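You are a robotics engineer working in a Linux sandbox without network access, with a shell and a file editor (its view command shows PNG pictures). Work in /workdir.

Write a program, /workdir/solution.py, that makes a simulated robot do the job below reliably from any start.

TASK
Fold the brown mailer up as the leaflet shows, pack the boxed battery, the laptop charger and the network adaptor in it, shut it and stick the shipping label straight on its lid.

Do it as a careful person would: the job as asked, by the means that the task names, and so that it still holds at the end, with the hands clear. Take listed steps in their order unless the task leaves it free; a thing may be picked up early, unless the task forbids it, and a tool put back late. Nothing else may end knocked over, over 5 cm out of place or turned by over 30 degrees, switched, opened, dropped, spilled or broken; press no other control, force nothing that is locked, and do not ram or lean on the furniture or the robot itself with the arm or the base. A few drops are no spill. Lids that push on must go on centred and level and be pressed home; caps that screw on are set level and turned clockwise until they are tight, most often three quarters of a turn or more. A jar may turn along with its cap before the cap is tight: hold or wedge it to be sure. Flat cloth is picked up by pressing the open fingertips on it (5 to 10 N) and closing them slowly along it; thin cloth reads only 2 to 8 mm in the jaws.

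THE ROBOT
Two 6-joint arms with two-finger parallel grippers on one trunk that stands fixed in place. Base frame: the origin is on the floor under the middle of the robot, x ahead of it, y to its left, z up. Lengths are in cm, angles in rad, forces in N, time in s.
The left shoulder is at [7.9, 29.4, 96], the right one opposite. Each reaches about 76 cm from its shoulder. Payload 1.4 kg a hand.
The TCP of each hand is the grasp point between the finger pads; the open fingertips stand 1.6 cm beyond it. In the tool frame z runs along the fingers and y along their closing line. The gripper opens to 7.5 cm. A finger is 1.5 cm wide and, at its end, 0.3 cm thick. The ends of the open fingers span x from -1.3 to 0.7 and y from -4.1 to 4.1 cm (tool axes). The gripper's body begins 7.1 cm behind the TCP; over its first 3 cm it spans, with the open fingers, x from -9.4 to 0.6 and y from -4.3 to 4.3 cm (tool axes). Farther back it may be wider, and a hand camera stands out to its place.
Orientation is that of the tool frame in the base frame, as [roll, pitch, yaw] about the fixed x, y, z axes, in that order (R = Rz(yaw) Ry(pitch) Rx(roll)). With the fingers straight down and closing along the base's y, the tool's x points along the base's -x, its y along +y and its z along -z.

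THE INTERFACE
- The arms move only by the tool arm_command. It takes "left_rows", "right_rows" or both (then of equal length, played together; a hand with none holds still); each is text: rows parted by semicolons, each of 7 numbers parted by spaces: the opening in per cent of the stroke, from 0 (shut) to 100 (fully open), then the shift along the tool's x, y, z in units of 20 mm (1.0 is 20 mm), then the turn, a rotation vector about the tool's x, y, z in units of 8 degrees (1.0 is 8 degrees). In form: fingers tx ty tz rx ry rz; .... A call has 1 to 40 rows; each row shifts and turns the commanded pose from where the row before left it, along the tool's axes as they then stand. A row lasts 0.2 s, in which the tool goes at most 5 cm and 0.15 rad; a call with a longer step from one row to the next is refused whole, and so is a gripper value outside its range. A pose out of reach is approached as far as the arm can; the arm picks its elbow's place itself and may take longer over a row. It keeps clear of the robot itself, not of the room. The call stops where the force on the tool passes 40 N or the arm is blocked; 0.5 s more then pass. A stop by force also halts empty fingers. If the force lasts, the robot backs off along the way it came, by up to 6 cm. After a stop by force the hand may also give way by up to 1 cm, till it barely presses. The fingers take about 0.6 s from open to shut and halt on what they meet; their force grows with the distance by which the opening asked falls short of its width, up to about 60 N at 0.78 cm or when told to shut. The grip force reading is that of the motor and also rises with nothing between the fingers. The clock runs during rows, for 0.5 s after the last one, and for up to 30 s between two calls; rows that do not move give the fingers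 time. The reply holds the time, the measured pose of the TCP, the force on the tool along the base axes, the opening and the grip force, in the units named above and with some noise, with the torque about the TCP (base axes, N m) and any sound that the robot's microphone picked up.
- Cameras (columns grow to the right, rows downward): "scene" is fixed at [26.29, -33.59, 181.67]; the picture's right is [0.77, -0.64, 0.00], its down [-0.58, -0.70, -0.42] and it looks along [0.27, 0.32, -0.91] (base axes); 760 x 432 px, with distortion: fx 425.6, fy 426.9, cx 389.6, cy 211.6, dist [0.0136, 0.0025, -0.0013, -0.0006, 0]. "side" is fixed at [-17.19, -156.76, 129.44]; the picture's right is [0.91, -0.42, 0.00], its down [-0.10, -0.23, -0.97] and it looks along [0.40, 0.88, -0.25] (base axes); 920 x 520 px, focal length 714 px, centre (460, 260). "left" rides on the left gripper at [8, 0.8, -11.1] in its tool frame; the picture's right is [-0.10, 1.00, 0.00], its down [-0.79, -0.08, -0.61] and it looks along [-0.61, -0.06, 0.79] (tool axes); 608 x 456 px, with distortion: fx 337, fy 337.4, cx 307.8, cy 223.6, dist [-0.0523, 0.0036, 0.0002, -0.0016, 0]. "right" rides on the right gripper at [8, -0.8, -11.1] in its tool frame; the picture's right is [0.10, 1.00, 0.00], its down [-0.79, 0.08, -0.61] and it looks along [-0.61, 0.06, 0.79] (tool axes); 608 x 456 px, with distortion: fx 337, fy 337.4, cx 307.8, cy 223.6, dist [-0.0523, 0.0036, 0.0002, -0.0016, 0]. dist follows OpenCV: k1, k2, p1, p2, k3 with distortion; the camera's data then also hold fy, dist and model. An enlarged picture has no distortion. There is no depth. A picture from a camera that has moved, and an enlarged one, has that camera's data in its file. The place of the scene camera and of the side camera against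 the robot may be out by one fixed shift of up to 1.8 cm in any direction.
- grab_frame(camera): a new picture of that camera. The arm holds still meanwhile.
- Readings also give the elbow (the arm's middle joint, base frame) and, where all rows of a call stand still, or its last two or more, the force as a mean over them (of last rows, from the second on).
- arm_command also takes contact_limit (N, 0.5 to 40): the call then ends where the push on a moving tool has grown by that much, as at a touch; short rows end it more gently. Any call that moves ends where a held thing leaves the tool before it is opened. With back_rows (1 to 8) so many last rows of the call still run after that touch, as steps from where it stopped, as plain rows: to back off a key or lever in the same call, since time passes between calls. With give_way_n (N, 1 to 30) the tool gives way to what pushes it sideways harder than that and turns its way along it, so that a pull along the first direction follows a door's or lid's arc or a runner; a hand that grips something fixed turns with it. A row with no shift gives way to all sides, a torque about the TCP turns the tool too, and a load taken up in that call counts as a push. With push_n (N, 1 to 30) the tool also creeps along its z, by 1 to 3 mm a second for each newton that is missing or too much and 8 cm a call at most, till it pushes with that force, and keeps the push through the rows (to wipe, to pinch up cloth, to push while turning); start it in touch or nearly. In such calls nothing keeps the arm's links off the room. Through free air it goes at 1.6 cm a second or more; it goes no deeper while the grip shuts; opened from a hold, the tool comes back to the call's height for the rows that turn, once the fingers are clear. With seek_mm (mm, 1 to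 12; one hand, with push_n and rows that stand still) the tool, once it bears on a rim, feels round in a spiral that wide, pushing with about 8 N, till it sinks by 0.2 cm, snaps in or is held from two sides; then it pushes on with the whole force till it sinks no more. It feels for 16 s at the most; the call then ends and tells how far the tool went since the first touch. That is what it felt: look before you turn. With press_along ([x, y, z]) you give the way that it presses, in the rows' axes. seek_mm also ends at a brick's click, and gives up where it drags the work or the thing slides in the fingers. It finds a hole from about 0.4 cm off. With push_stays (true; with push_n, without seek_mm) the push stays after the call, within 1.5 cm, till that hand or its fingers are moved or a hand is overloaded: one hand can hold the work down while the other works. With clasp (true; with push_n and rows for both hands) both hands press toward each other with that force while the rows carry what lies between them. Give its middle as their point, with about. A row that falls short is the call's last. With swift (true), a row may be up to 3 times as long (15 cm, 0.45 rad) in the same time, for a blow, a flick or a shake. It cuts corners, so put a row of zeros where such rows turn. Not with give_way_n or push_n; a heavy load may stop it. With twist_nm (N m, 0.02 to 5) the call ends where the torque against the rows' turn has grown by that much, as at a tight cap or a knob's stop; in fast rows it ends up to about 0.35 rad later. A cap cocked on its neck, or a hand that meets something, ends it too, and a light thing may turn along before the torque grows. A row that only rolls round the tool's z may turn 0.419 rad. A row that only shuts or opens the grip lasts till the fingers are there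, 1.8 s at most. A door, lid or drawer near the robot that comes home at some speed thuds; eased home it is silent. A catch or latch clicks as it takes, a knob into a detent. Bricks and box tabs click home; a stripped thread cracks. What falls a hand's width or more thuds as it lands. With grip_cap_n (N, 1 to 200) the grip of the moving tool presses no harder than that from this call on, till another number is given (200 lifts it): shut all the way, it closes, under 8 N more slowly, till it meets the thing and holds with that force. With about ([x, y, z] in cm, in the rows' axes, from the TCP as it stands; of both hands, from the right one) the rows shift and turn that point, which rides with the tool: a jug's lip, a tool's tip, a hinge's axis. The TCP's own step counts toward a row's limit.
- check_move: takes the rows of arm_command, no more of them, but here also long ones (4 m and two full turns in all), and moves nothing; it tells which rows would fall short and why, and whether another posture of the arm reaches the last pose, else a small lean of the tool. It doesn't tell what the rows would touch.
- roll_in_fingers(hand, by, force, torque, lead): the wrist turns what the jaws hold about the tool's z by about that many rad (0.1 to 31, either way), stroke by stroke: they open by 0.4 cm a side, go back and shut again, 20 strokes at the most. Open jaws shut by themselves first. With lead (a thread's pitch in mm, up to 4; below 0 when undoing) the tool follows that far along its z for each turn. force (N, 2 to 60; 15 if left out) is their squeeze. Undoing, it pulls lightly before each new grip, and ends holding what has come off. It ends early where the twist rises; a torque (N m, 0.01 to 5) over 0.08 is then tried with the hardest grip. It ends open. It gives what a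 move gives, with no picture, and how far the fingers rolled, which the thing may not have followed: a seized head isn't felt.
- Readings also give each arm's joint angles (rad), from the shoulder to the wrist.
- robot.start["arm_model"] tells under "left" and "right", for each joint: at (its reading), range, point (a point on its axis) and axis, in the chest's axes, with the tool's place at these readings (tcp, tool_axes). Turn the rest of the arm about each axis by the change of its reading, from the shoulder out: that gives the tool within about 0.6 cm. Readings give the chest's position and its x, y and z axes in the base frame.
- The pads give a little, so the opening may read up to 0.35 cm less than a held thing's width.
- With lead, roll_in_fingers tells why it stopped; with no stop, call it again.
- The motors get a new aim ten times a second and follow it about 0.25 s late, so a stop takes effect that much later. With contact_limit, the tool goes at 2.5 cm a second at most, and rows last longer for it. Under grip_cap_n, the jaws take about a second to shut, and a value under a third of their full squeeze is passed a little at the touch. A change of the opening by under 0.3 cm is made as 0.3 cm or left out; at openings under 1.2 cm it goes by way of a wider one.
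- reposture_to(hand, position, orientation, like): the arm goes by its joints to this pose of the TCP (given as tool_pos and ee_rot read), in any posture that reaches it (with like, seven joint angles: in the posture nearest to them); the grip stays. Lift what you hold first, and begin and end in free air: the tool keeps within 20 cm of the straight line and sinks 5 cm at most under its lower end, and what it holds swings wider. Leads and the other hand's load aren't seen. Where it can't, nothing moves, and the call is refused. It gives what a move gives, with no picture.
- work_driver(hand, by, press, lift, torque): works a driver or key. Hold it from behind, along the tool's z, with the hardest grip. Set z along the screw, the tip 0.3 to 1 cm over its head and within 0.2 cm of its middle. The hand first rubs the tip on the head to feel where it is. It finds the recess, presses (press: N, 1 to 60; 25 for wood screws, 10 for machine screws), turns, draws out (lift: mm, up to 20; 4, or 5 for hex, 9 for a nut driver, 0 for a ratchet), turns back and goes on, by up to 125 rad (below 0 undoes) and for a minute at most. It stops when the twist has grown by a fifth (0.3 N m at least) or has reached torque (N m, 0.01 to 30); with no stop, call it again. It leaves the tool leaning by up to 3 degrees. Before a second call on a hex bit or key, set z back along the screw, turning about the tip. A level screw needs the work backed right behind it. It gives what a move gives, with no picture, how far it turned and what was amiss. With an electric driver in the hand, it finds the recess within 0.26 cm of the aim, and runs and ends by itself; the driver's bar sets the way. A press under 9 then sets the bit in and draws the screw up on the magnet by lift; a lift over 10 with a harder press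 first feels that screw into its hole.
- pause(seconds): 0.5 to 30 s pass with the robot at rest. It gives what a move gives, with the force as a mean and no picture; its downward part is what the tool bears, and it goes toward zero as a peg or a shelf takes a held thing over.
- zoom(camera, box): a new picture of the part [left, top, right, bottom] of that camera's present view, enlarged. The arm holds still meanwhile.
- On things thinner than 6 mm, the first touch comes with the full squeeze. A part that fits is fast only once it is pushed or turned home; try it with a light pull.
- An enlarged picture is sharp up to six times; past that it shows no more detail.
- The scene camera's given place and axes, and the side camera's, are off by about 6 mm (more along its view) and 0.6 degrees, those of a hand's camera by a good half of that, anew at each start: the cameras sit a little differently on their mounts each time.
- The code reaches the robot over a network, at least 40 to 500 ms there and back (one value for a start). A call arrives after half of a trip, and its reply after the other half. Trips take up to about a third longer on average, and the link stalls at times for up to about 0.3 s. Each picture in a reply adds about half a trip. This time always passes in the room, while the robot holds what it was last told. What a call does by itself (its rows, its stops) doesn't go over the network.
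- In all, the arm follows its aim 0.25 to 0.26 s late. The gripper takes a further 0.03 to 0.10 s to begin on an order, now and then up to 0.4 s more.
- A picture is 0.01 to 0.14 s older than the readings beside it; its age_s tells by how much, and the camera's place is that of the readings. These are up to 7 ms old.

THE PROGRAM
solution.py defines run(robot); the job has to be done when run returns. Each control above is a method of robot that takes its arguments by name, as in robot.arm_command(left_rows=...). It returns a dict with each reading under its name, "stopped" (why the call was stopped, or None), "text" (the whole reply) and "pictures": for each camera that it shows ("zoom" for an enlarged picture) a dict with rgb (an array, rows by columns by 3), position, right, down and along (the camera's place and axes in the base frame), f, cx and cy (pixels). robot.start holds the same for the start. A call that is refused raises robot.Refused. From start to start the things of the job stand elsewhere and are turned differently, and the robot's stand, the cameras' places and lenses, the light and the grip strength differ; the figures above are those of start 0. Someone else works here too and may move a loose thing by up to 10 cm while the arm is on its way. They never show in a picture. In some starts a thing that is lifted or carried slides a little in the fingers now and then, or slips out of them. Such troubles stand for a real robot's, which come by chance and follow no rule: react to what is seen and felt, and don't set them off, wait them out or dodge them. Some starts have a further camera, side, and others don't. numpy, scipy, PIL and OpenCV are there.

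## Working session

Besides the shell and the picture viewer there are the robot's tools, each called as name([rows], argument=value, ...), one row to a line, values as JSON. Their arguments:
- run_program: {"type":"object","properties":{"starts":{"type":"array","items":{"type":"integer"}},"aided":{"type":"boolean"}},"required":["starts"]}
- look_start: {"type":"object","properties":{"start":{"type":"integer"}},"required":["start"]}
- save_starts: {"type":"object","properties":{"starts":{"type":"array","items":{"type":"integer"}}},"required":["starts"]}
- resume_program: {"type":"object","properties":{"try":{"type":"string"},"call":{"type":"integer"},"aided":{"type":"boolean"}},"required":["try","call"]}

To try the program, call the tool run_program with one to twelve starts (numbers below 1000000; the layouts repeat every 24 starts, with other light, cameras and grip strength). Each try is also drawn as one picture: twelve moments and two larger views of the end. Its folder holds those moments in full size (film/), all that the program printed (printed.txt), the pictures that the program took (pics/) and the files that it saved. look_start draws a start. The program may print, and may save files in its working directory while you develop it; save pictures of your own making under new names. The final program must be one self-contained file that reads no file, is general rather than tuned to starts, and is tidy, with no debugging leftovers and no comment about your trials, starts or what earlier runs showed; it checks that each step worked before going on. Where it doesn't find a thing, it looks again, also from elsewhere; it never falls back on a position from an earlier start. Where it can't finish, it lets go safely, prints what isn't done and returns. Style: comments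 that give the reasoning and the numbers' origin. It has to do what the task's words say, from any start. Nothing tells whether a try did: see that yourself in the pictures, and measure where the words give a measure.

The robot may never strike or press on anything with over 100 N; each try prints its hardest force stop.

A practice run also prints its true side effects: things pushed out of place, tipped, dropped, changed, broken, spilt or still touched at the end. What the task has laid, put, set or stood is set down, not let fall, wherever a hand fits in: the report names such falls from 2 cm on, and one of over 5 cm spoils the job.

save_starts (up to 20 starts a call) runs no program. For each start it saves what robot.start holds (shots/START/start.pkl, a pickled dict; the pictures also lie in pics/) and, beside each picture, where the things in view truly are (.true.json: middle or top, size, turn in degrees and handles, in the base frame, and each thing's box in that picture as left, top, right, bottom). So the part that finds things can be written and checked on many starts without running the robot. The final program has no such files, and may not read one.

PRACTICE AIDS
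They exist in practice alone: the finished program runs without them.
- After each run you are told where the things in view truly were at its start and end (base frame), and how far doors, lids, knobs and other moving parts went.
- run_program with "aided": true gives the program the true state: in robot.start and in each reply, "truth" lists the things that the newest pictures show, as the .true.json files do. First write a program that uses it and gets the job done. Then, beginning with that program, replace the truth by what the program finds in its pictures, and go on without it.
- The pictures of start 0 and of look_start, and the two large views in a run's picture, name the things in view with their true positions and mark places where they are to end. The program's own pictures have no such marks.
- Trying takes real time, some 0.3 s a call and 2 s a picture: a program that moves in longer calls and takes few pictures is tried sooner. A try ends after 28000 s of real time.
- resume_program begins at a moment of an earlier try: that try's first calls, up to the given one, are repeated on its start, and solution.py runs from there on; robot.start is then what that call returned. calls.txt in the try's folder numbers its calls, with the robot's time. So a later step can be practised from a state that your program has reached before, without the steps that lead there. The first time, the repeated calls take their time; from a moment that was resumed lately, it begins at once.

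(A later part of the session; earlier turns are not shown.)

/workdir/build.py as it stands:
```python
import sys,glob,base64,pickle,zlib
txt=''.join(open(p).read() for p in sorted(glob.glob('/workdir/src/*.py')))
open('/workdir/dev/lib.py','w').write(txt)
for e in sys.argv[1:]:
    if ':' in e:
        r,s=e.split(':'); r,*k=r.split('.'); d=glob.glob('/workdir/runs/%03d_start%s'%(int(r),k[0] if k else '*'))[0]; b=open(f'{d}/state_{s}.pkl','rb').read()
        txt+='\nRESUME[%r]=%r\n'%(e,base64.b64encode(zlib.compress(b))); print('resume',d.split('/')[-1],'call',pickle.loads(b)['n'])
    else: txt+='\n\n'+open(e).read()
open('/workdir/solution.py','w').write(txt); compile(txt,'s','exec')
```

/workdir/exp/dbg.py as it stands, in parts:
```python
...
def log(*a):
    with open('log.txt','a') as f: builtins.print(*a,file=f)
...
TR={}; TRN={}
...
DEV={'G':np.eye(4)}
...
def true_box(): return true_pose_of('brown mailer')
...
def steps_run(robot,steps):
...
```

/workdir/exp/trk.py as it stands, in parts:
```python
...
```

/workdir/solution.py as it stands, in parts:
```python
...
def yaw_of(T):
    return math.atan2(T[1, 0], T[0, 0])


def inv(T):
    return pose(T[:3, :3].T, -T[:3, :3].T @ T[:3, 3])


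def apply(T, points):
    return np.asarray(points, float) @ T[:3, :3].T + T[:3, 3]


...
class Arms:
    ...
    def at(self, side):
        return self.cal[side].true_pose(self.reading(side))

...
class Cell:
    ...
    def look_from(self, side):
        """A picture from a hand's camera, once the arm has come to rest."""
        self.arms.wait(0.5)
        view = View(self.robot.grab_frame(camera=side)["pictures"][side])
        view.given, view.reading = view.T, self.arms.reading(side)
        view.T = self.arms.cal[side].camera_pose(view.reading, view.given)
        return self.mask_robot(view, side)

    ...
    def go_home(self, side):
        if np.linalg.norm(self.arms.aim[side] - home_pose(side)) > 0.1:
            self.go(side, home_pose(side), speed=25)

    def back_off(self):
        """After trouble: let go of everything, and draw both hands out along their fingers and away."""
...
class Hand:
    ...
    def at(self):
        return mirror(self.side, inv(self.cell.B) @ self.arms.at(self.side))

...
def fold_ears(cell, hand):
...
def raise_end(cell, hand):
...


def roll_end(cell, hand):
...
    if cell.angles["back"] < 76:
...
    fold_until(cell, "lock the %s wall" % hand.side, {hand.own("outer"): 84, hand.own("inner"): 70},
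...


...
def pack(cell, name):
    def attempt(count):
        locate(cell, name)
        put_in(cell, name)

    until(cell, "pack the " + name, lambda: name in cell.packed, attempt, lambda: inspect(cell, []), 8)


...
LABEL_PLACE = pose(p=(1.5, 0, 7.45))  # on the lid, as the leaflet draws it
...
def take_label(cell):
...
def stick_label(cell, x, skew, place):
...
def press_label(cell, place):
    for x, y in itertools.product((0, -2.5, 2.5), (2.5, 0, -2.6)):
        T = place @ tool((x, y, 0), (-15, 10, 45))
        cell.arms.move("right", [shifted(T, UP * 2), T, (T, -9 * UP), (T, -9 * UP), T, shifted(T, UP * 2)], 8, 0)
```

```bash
    return ([(side, T) for T in (at_front_edge(0, 17.9), FRONT_UP.pose(0), shifted(BACK_UP.pose(9), X * 4),
                                 BACK_UP.pose(35), FRONT_OVER.pose(20), BACK_OVER[-1][0])]
            + [(OTHER[side], T) for T in (HOLD_BACK_WALL, HOLD_END, HOLD_INNER_WALL)])


def place_blank(cell):
    side = max(SIDES, key=lambda s: best_place(cell, wall_needs(s))[1])
    make_room(cell, wall_needs(side))
    cell.worker = side


def fold_walls(cell):
    hand = Hand(cell, cell.worker)
    fold_until(cell, "raise the front wall", dict(front=28, back=4), [], lambda n: raise_front(cell, hand, n))
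    fold_until(cell, "raise the back wall", dict(back=24), ["lid"], lambda n: raise_back(cell, hand, n))
    fold_until(cell, "set the back wall", dict(back=66, lid=-20), ["flap"], lambda n: overbend_back(cell, hand, n))
    fold_until(cell, "set the front wall", dict(front=70), [], lambda n: overbend_front(cell, hand, n))
    hand.other.leave(UP * 4)


'''+s[b:]
s=s.replace('''    fold_until(cell, "fold in the %s ears" % hand.side, least, attempt)''','''    make_room(cell, end_needs(hand.side), hand.other.side)
    fold_until(cell, "fold in the %s ears" % hand.side, least, ["back"], attempt)''')
a=s.index('def raise_end(')
s=s[:a]+'''def end_needs(side):
    return [(OTHER[side], on_front_wall(88))] + [(side, T) for T in (
        shifted(ear_fold("front", UPRIGHT).pose(-25), (3, 0, 1)), shifted(ear_fold("back", UPRIGHT).pose(-25), (3, 0, 1)),
        shifted(behind_end_wall(0, 0, -2)[0], X * 4), shifted(behind_end_wall(15, 0, 0.8, (-52, 28, -8))[0], X * 4),
        astride_end_wall(90, 5)[0])]


def raise_end(cell, hand):
    make_room(cell, end_needs(hand.side), hand.other.side)
    fold_until(cell, "raise the %s wall" % hand.side, {hand.own("outer"): 18}, ["back"], lambda n: raise_end_wall(cell, hand, n))


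def roll_end(cell, hand):
    make_room(cell, end_needs(hand.side), hand.other.side)
    if cell.angles["back"] < 76:
        fold_until(cell, "straighten the back wall", dict(back=72), ["lid"], lambda n: straighten_back(cell, hand, n))
    fold_until(cell, "lock the %s wall" % hand.side, {hand.own("outer"): 84, hand.own("inner"): 70},
               [hand.own("top"), "back"], lambda n: roll_end_wall(cell, hand, n))
'''
s=s.replace('''    hand.go(shifted(under, (5, 0, 3)), 0, margin=1.5)
    hand.move([shifted(under, X * 5)], 8)''','''    hand.go(shifted(under, (4, 0, 3)), 0, margin=1.5)
    hand.move([shifted(under, X * 4)], 8)''').replace('hand.go(shifted(start, (5, 0, 1)), 0, margin=1.5)','hand.go(shifted(start, (4, 0, 0.5)), 0, margin=1.5)')
s=s.replace('''    hand.go(shifted(first, (5, 0, 3)), 0)
    hand.move([shifted(first, X * 5), first], 5)''','''    hand.go(shifted(first, (4, 0, 3)), 0)
    hand.move([shifted(first, X * 4), first], 5)''')
open(f,'w').write(s)
E
cat > exp/trk.py <<'E'
def watch(cell, side, eye, target):
    gap, best = cell.clearance(side, 0), (1.5, None)
    eye, target = apply(cell.B, [np.multiply(eye, (1 if side == "right" else -1, 1, 1)), target])
    for roll in np.radians(np.arange(0, 360, 20)):
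        R = frame(target - eye, UP) @ rot(UP * roll) @ rot(Y * rad(22))
        T = pose(R, eye - R @ (8, 0, -11.1))
        q, room = solve_arm(side, T)
        worth = min(15 * room, gap(q) - 2, 4) + 0.3 * abs(math.cos(roll))
        if room > 0.1 and worth > best[0]: best = (worth, T)
    if best[1] is None: return None
    cell.go(side, best[1], 0, margin=3, speed=25)
    return cell.look_from(side)
def free_hands(cell): return [s for s in SIDES if not cell.arms.push[s].any() and cell.pinching!=s and cell.holding!=s]
def dump(cell,v,cam):
    p=cell.robot.last['pictures']; p=dict(p.get('zoom') or p[cam]); p['rgb']=cv2.imencode('.png',p['rgb'])[1]
    return dict(cam=cam,pic=p,T=v.T,clear=np.packbits(v.clear>0))
def inspect(cell, creases):
    for s in free_hands(cell): cell.go_home(s)
    v=cell.look_down(square_round(cell.B@pose(p=(0,5,4)),29)); out=[dump(cell,v,'scene')]
    if DEV.get('hands',1) and creases:
        for s in free_hands(cell):
            for eye in ((36,-6,24),(17,-17,33))[:DEV.get('hands',1)]:
                v=watch(cell,s,eye,(0,3,7))
                if v is not None: out.append(dump(cell,v,s))
            cell.go_home(s)
    B,A=true_box(),true_angles()
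    pickle.dump(dict(views=out,B0=cell.B,A0=dict(cell.angles),creases=list(creases),B=B,A=A,age={n:cell.robot.n-TRN.get(LONG[n],0) for n in CREASES},pinching=cell.pinching,packed=list(cell.packed),tilt=TR['brown mailer']['tilt']),open('ins_%04d.pkl'%cell.robot.n,'wb'))
    log('  see',perr(B,cell.B),TR['brown mailer']['tilt'] or '',' '.join('%s%.0f'%(short(n),A.get(n,-99)) for n in CREASES if n in creases or abs(A.get(n,0)-cell.angles[n])>6))
    cell.B=B; cell.angles.update({n:A[n] for n in A if cell.robot.n-TRN.get(LONG[n],0)<14 or n in('front','back')})
def item_in_box(name):
    t=TR[NAMES[name]]; return '%s %s y%.0f t%.0f'%(name,apply(inv(true_box())@DEV['G'],t['centre']),(t['yaw']-TR['brown mailer']['yaw']+90)%180-90,t['tilt'])
def check_load(cell,name,side,G):
    v=cell.look_from(side); t=TR[NAMES[name]]; d=apply(inv(cell.arms.at(side)@inv(G))@DEV['G'],t['centre'])-UP*ITEM_SIZES[name][2]/2
    log('  load',d,t['tilt']); pickle.dump(dict(view=dump(cell,v,side),name=name,side=side,G=G,at=cell.arms.at(side),t=t,gauge=DEV['G'],B=cell.B,A=cell.angles),open('load_%04d.pkl'%cell.robot.n,'wb'))
def check_packed(cell,name,side):
    v=cell.look_from(side); log('  packed',item_in_box(name)); pickle.dump(dict(view=dump(cell,v,side),name=name,side=side,t=TR[NAMES[name]],gauge=DEV['G'],B=cell.B,A=cell.angles),open('packed_%04d.pkl'%cell.robot.n,'wb'))
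E
python3 - <<'E'
s=open('/workdir/exp/dbg.py').read()
a=s.index('def say('); b=s.index('def signature')
s=s[:a]+'''def say(hand,tag='',tip=TIP):
    c,side=hand.cell,hand.side; a=c.arms; Rb=c.B[:3,:3]*((1,1,1) if side=='right' else (-1,1,1)); A=true_angles() if TR else {}
    if TR and DEV.get('peek',0): c.robot.grab_frame(camera='scene'); A=true_angles()
    log('   ',tag,side[0],apply(hand.at,tip),'lag',hand.lag(tip),'F',(felt(a,side)@Rb).round(),'w%.2f'%a.width(side),*(['|',perr(true_box(),c.B),TR['brown mailer']['tilt'] or '',angs(A)] if TR and DEV.get('peek',0) else []))
def note(*a): log('  ',*a)
'''+s[b:]
s=s.replace("def d_cal(c):\n    look_round(c); e=calibrate(c); log('  cal',np.array([np.median(x)*100 for x in e]).round(),[len(x) for x in e][:9])","def d_cal(c):\n    look_round(c); e=calibrate(c); log('  cal max',round(max(np.median(x) for x in e),2),len(e))")
s=s.replace("    for s in SIDES: x=c.arms.cal[s].x; log('  ',s,np.degrees(x[:8]),x[8:11],np.degrees(x[11:14]),x[14:])\n","""    v=c.look_down(); find_table(c,v); L=find_label(c.look_down(square_round(c.label,14)),c.label[:2,3],5); c.label=c.label if L is None else L
    for n in ITEM_SIZES: locate(c,n)
    if TR: log('  edge %.1f'%c.table[0],*['%s %s;'%(n[0],perr(T,true_pose_of(n),180)) for n,T in c.items.items()],perr(c.label,true_pose_of('label')))
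""").replace(",'table',np.array(c.table))",")")
s=s.replace("c.robot=robot; c.rng","c.robot=robot; [c.__dict__.setdefault(k,v) for k,v in dict(packed=[],pinching=None,holding=None).items()]; c.rng")
open('/workdir/exp/dbg.py','w').write(s)
E
python3 build.py; cat > /tmp/dry.py <<'E'
from layouts import *; import time,sys,lib
lib.note=lambda *a:None
ims=[]
for k in (map(int,sys.argv[1:]) if sys.argv[1:] else range(24)):
    c=cell_of(k); t0=time.time()
    for s in SIDES: c.arms.aim[s]=home_pose(s)
    r={s:best_place(c,wall_needs(s)) for s in SIDES}; side=max(SIDES,key=lambda s:r[s][1]); goal,w=r[side]; t1=time.time()
    im=scene(c,k)
    try: path=[goal] if goal is c.B else slide_path(c,goal)
    except Trouble as e: path=[goal]; print(e)
    for B in path[::4]+[goal]: draw(im,mailer_parts(B,{}),(0,0,255) if B is goal else (0,180,0),False)
    ims.append(im); t2=time.time()
    c0=c.B; c.B=goal; c.angles.update(front=88,back=80); e=[best_place(c,end_needs(s)) for s in SIDES]; c.B=c0; c.angles.update(front=0,back=0)
    print(k,side[0],np.round(level(goal)*(1,1,57.3)),'%.1f'%w,len(path),'ends',*['%s %.1f'%(np.round(level(B)*(1,1,57.3)) if B is not goal else '-',w) for B,w in e],'picks',[round(max([o[0] for o in pick_options(c,n,T)],default=-1),1) for n,T in c.items.items()],'t %.1f %.1f'%(t1-t0,t2-t1))
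sheet(ims,'lay')
E
dev/py /tmp/dry.py | sed 's/np.float..//g; s/  */ /g'
```

```text
Traceback (most recent call last):
  File "/tmp/dry.py", line 1, in <module>
    from layouts import *; import time,sys,lib
    ^^^^^^^^^^^^^^^^^^^^^
  File "/workdir/dev/layouts.py", line 1, in <module>
    from util import *; from lib import *; import pickle
                        ^^^^^^^^^^^^^^^^^
  File "/workdir/dev/lib.py", line 2066, in <module>
    OVER_FLAP = one_finger(on_panel("lid", (0, 18.48, -0.2), {**UPRIGHT, "lid": 30}),
  File "/workdir/dev/lib.py", line 1084, in one_finger
    return tool(point, lean, TIP + Y * opening * STROKE / 2 * np.sign(axes(*lean)[:, 1] @ toward))
                                                                      ~~~~^^^^^^^
  File "/workdir/dev/lib.py", line 1073, in axes
    return rot([rad(ty), -rad(tx), 0]) @ frame(-UP, [math.sin(rad(az)), -math.cos(rad(az)), 0])
                ~~~^^^^
TypeError: only length-1 arrays can be converted to Python scalars
```

```bash
cd /workdir; sed -i 's/np.sign(axes(\*lean)\[:, 1\] @ toward))/np.sign(tool(point, lean)[:3, 1] @ toward))/' src/50_hand.py; python3 build.py; dev/py /tmp/dry.py | sed 's/np.float..//g; s/  */ /g'
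```

```text
0 l [ 45. 0. -82.] 2.9 6 ends - 2.9 - 2.9 picks [2.4, 2.4, 2.4] t 1.6 0.0
1 r [ 40. 0. -89.] 3.0 12 ends - 3.0 - 2.1 picks [2.4, 2.4, 2.4] t 1.4 0.0
2 r [ 45. 5. -96.] 2.8 7 ends - 2.9 - 2.9 picks [2.4, 2.4, 2.4] t 0.8 0.0
3 r [ 45. -2. -96.] 2.9 6 ends - 2.9 [ 44. 10. -103.] 2.8 picks [2.4, 2.2, -1] t 1.4 0.0
4 l [ 40. 0. -89.] 3.0 7 ends - 3.0 - 3.0 picks [(1.8), 2.4, 2.4] t 1.2 0.0
5 r [ 45. -5. -96.] 2.8 9 ends - 2.9 [ 40. 0. -89.] 3.0 picks [-1, 2.4, 2.2] t 1.4 0.0
6 r [ 42. 0. -89.] 3.0 8 ends - 3.0 - 3.0 picks [2.4, 2.4, 2.4] t 0.4 0.0
7 l [ 42. 0. -89.] 3.0 11 ends - 3.0 - 3.0 picks [-1, 2.4, 2.2] t 0.7 0.0
8 r [ 39. 0. -82.] 1.1 12 ends [ 40. 0. -96.] 3.0 [ 40. 12. -96.] 2.7 picks [-1, 2.4, 2.4] t 0.3 0.0
9 r [ 40. 0. -89.] 3.0 11 ends - 3.0 [ 39. 2. -89.] 2.9 picks [2.4, 2.4, (1.2)] t 1.2 0.0
10 l [ 42. 0. -82.] 2.9 7 ends - 2.9 [ 40. 0. -89.] 3.0 picks [2.4, 2.2, 2.4] t 1.1 0.0
11 r [ 42. 0. -96.] 3.0 36 ends - 3.0 [ 44. 10. -103.] 2.8 picks [2.4, 2.2, (2.0)] t 0.9 0.1
12 r [ 40. 0. -89.] 3.0 44 ends - 3.0 - 3.0 picks [2.2, (1.0), 2.4] t 1.1 0.1
13 r [ 42. -5. -96.] 2.9 11 ends - 2.9 [ 40. 0. -89.] 3.0 picks [2.4, 2.4, 2.4] t 0.6 0.0
14 l [ 40. 0. -89.] 3.0 12 ends - 3.0 [ 39. 2. -89.] 2.9 picks [2.4, 2.4, 2.4] t 1.2 0.0
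15 r [ 42. 5. -96.] 2.9 42 ends - 2.9 [ 44. 18. -103.] 2.6 picks [2.4, 2.4, 2.4] t 1.0 0.1
16 r [ 42. -2. -96.] 2.9 7 ends - 2.9 [ 40. 5. -96.] 2.9 picks [-1, 2.4, 2.4] t 1.2 0.0
17 r [ 40. 8. -89.] 2.8 13 ends - 2.6 [ 44. 18. -103.] 2.1 picks [-1, 2.4, 2.4] t 0.8 0.0
18 r [ 42. -5. -103.] 2.8 42 ends [ 40. 0. -89.] 3.0 [ 45. 10. -75.] 2.8 picks [2.4, 2.4, -1] t 0.5 0.1
19 l [ 40. 0. -75.] 2.5 41 ends [ 40. 0. -89.] 3.0 [ 40. 0. -89.] 3.0 picks [-1, 2.4, 2.4] t 1.1 0.1
20 r [ 44. 0. -103.] 2.9 10 ends - 2.9 - 2.3 picks [2.4, 2.4, 2.4] t 1.1 0.0
21 r [ 45. 5. -96.] 2.9 9 ends - 2.9 - 2.9 picks [2.4, 2.0, 2.4] t 0.5 0.0
22 r [ 42. -8. -96.] 2.8 9 ends - 2.8 [ 40. 5. -96.] 2.9 picks [2.4, 2.2, 2.4] t 0.5 0.0
23 r [ 40. 0. -89.] 3.0 9 ends - 3.0 [ 40. 8. -96.] 2.8 picks [2.4, (2.2), 2.2] t 1.3 0.0
```

View /workdir/pics/lay.png

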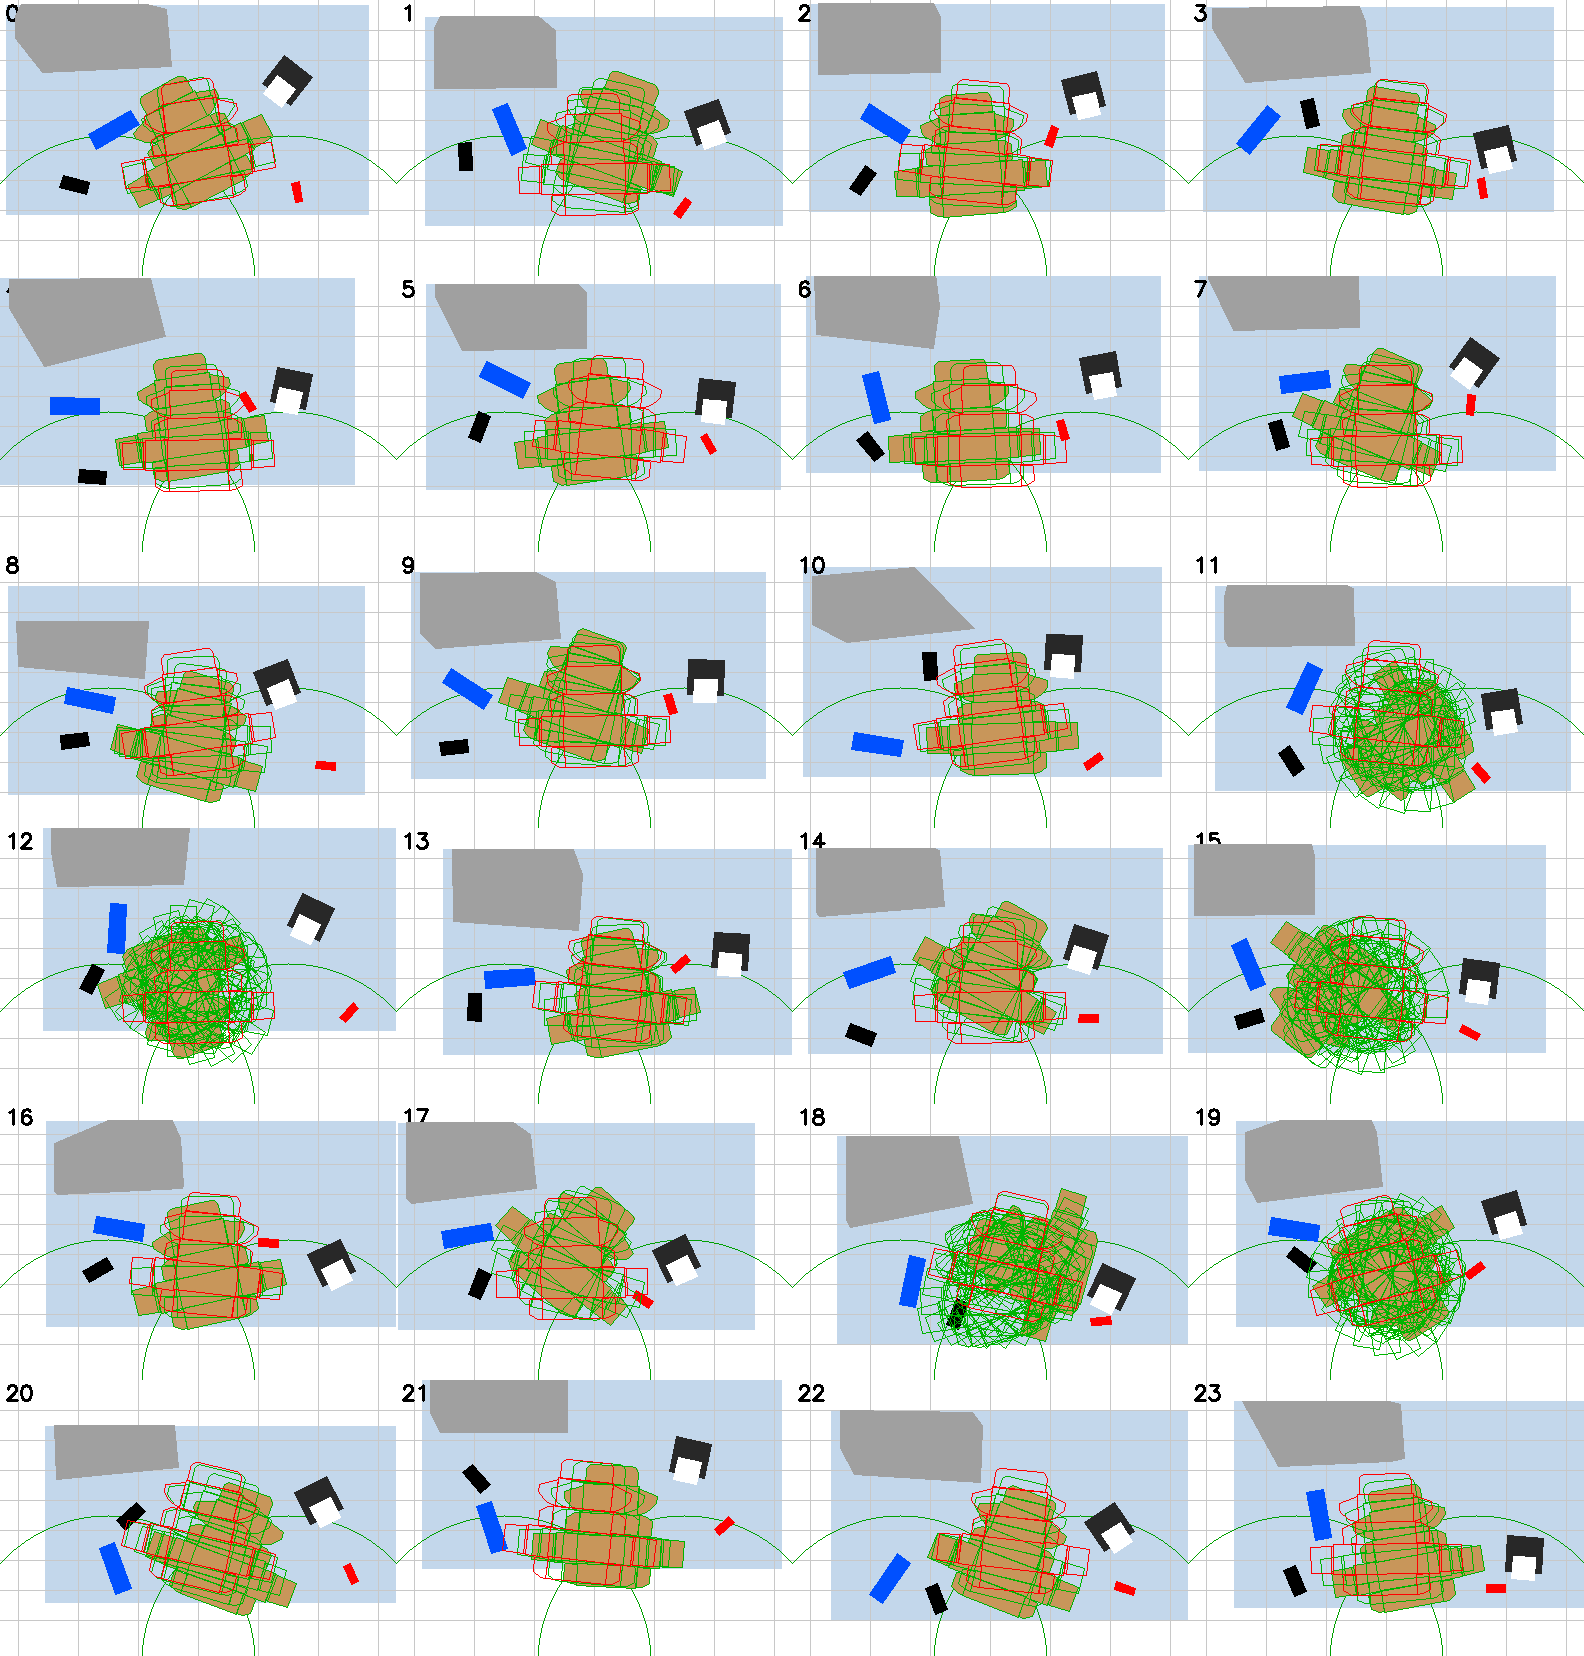

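```bash
cd /workdir; cat > exp/a.py <<'E'
L_,R_=(lambda c:Hand(c,'left')),(lambda c:Hand(c,'right'))
def d_take(c):
    c.grip=take_label(c); v=c.look_from('right'); t=TR['shipping label']; H=c.arms.at('right')
    log('  held',c.grip,apply(inv(H)@DEV['G'],t['centre']),t['tilt'],'dyaw %.1f'%(t['yaw']-math.degrees(yaw_of(c.label))))
    pickle.dump(dict(view=dump(c,v,'right'),at=H,t=t,gauge=DEV['G'],L=c.label),open('label_%04d.pkl'%c.robot.n,'wb'))
def d_stick(c):
    P=c.B@LABEL_PLACE; stick_label(c,*c.grip,P); press_label(c,P); c.go_home('right'); inspect(c,['lid']); t=TR['shipping label']
    log('  label',apply(inv(true_box())@DEV['G'],t['centre']),'%.1f'%(t['yaw']-TR['brown mailer']['yaw']),t['tilt'],np.array(t['foot_top_z'])-74)
STEPS=[('cal',d_cal),('place',place_blank),('walls',fold_walls),('ears1',lambda c:fold_ears(c,L_(c))),('ears2',lambda c:fold_ears(c,R_(c))),
 ('up1',lambda c:raise_end(c,R_(c))),('up2',lambda c:raise_end(c,L_(c))),('roll1',lambda c:roll_end(c,L_(c))),('roll2',lambda c:roll_end(c,R_(c))),
 ('bend',open_wide),('pack1',lambda c:pack(c,'battery')),('pack2',lambda c:pack(c,'charger')),('pack3',lambda c:pack(c,'adaptor')),('close',close_up),('take',d_take),('stick',d_stick)]
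def run(robot):
    DEV['hands']=2
    c=steps_run(robot,STEPS)
    if not hasattr(c,'grip'):
        try: c.back_off(); d_take(c)
        except Exception as e: log('FAIL take',repr(e) if isinstance(e,Trouble) else traceback.format_exc()[-500:])
E
python3 build.py exp/dbg.py exp/trk.py exp/a.py; python3 -m pyflakes solution.py 2>&1 | head
```

```text
python3.13: No module named pyflakes
```

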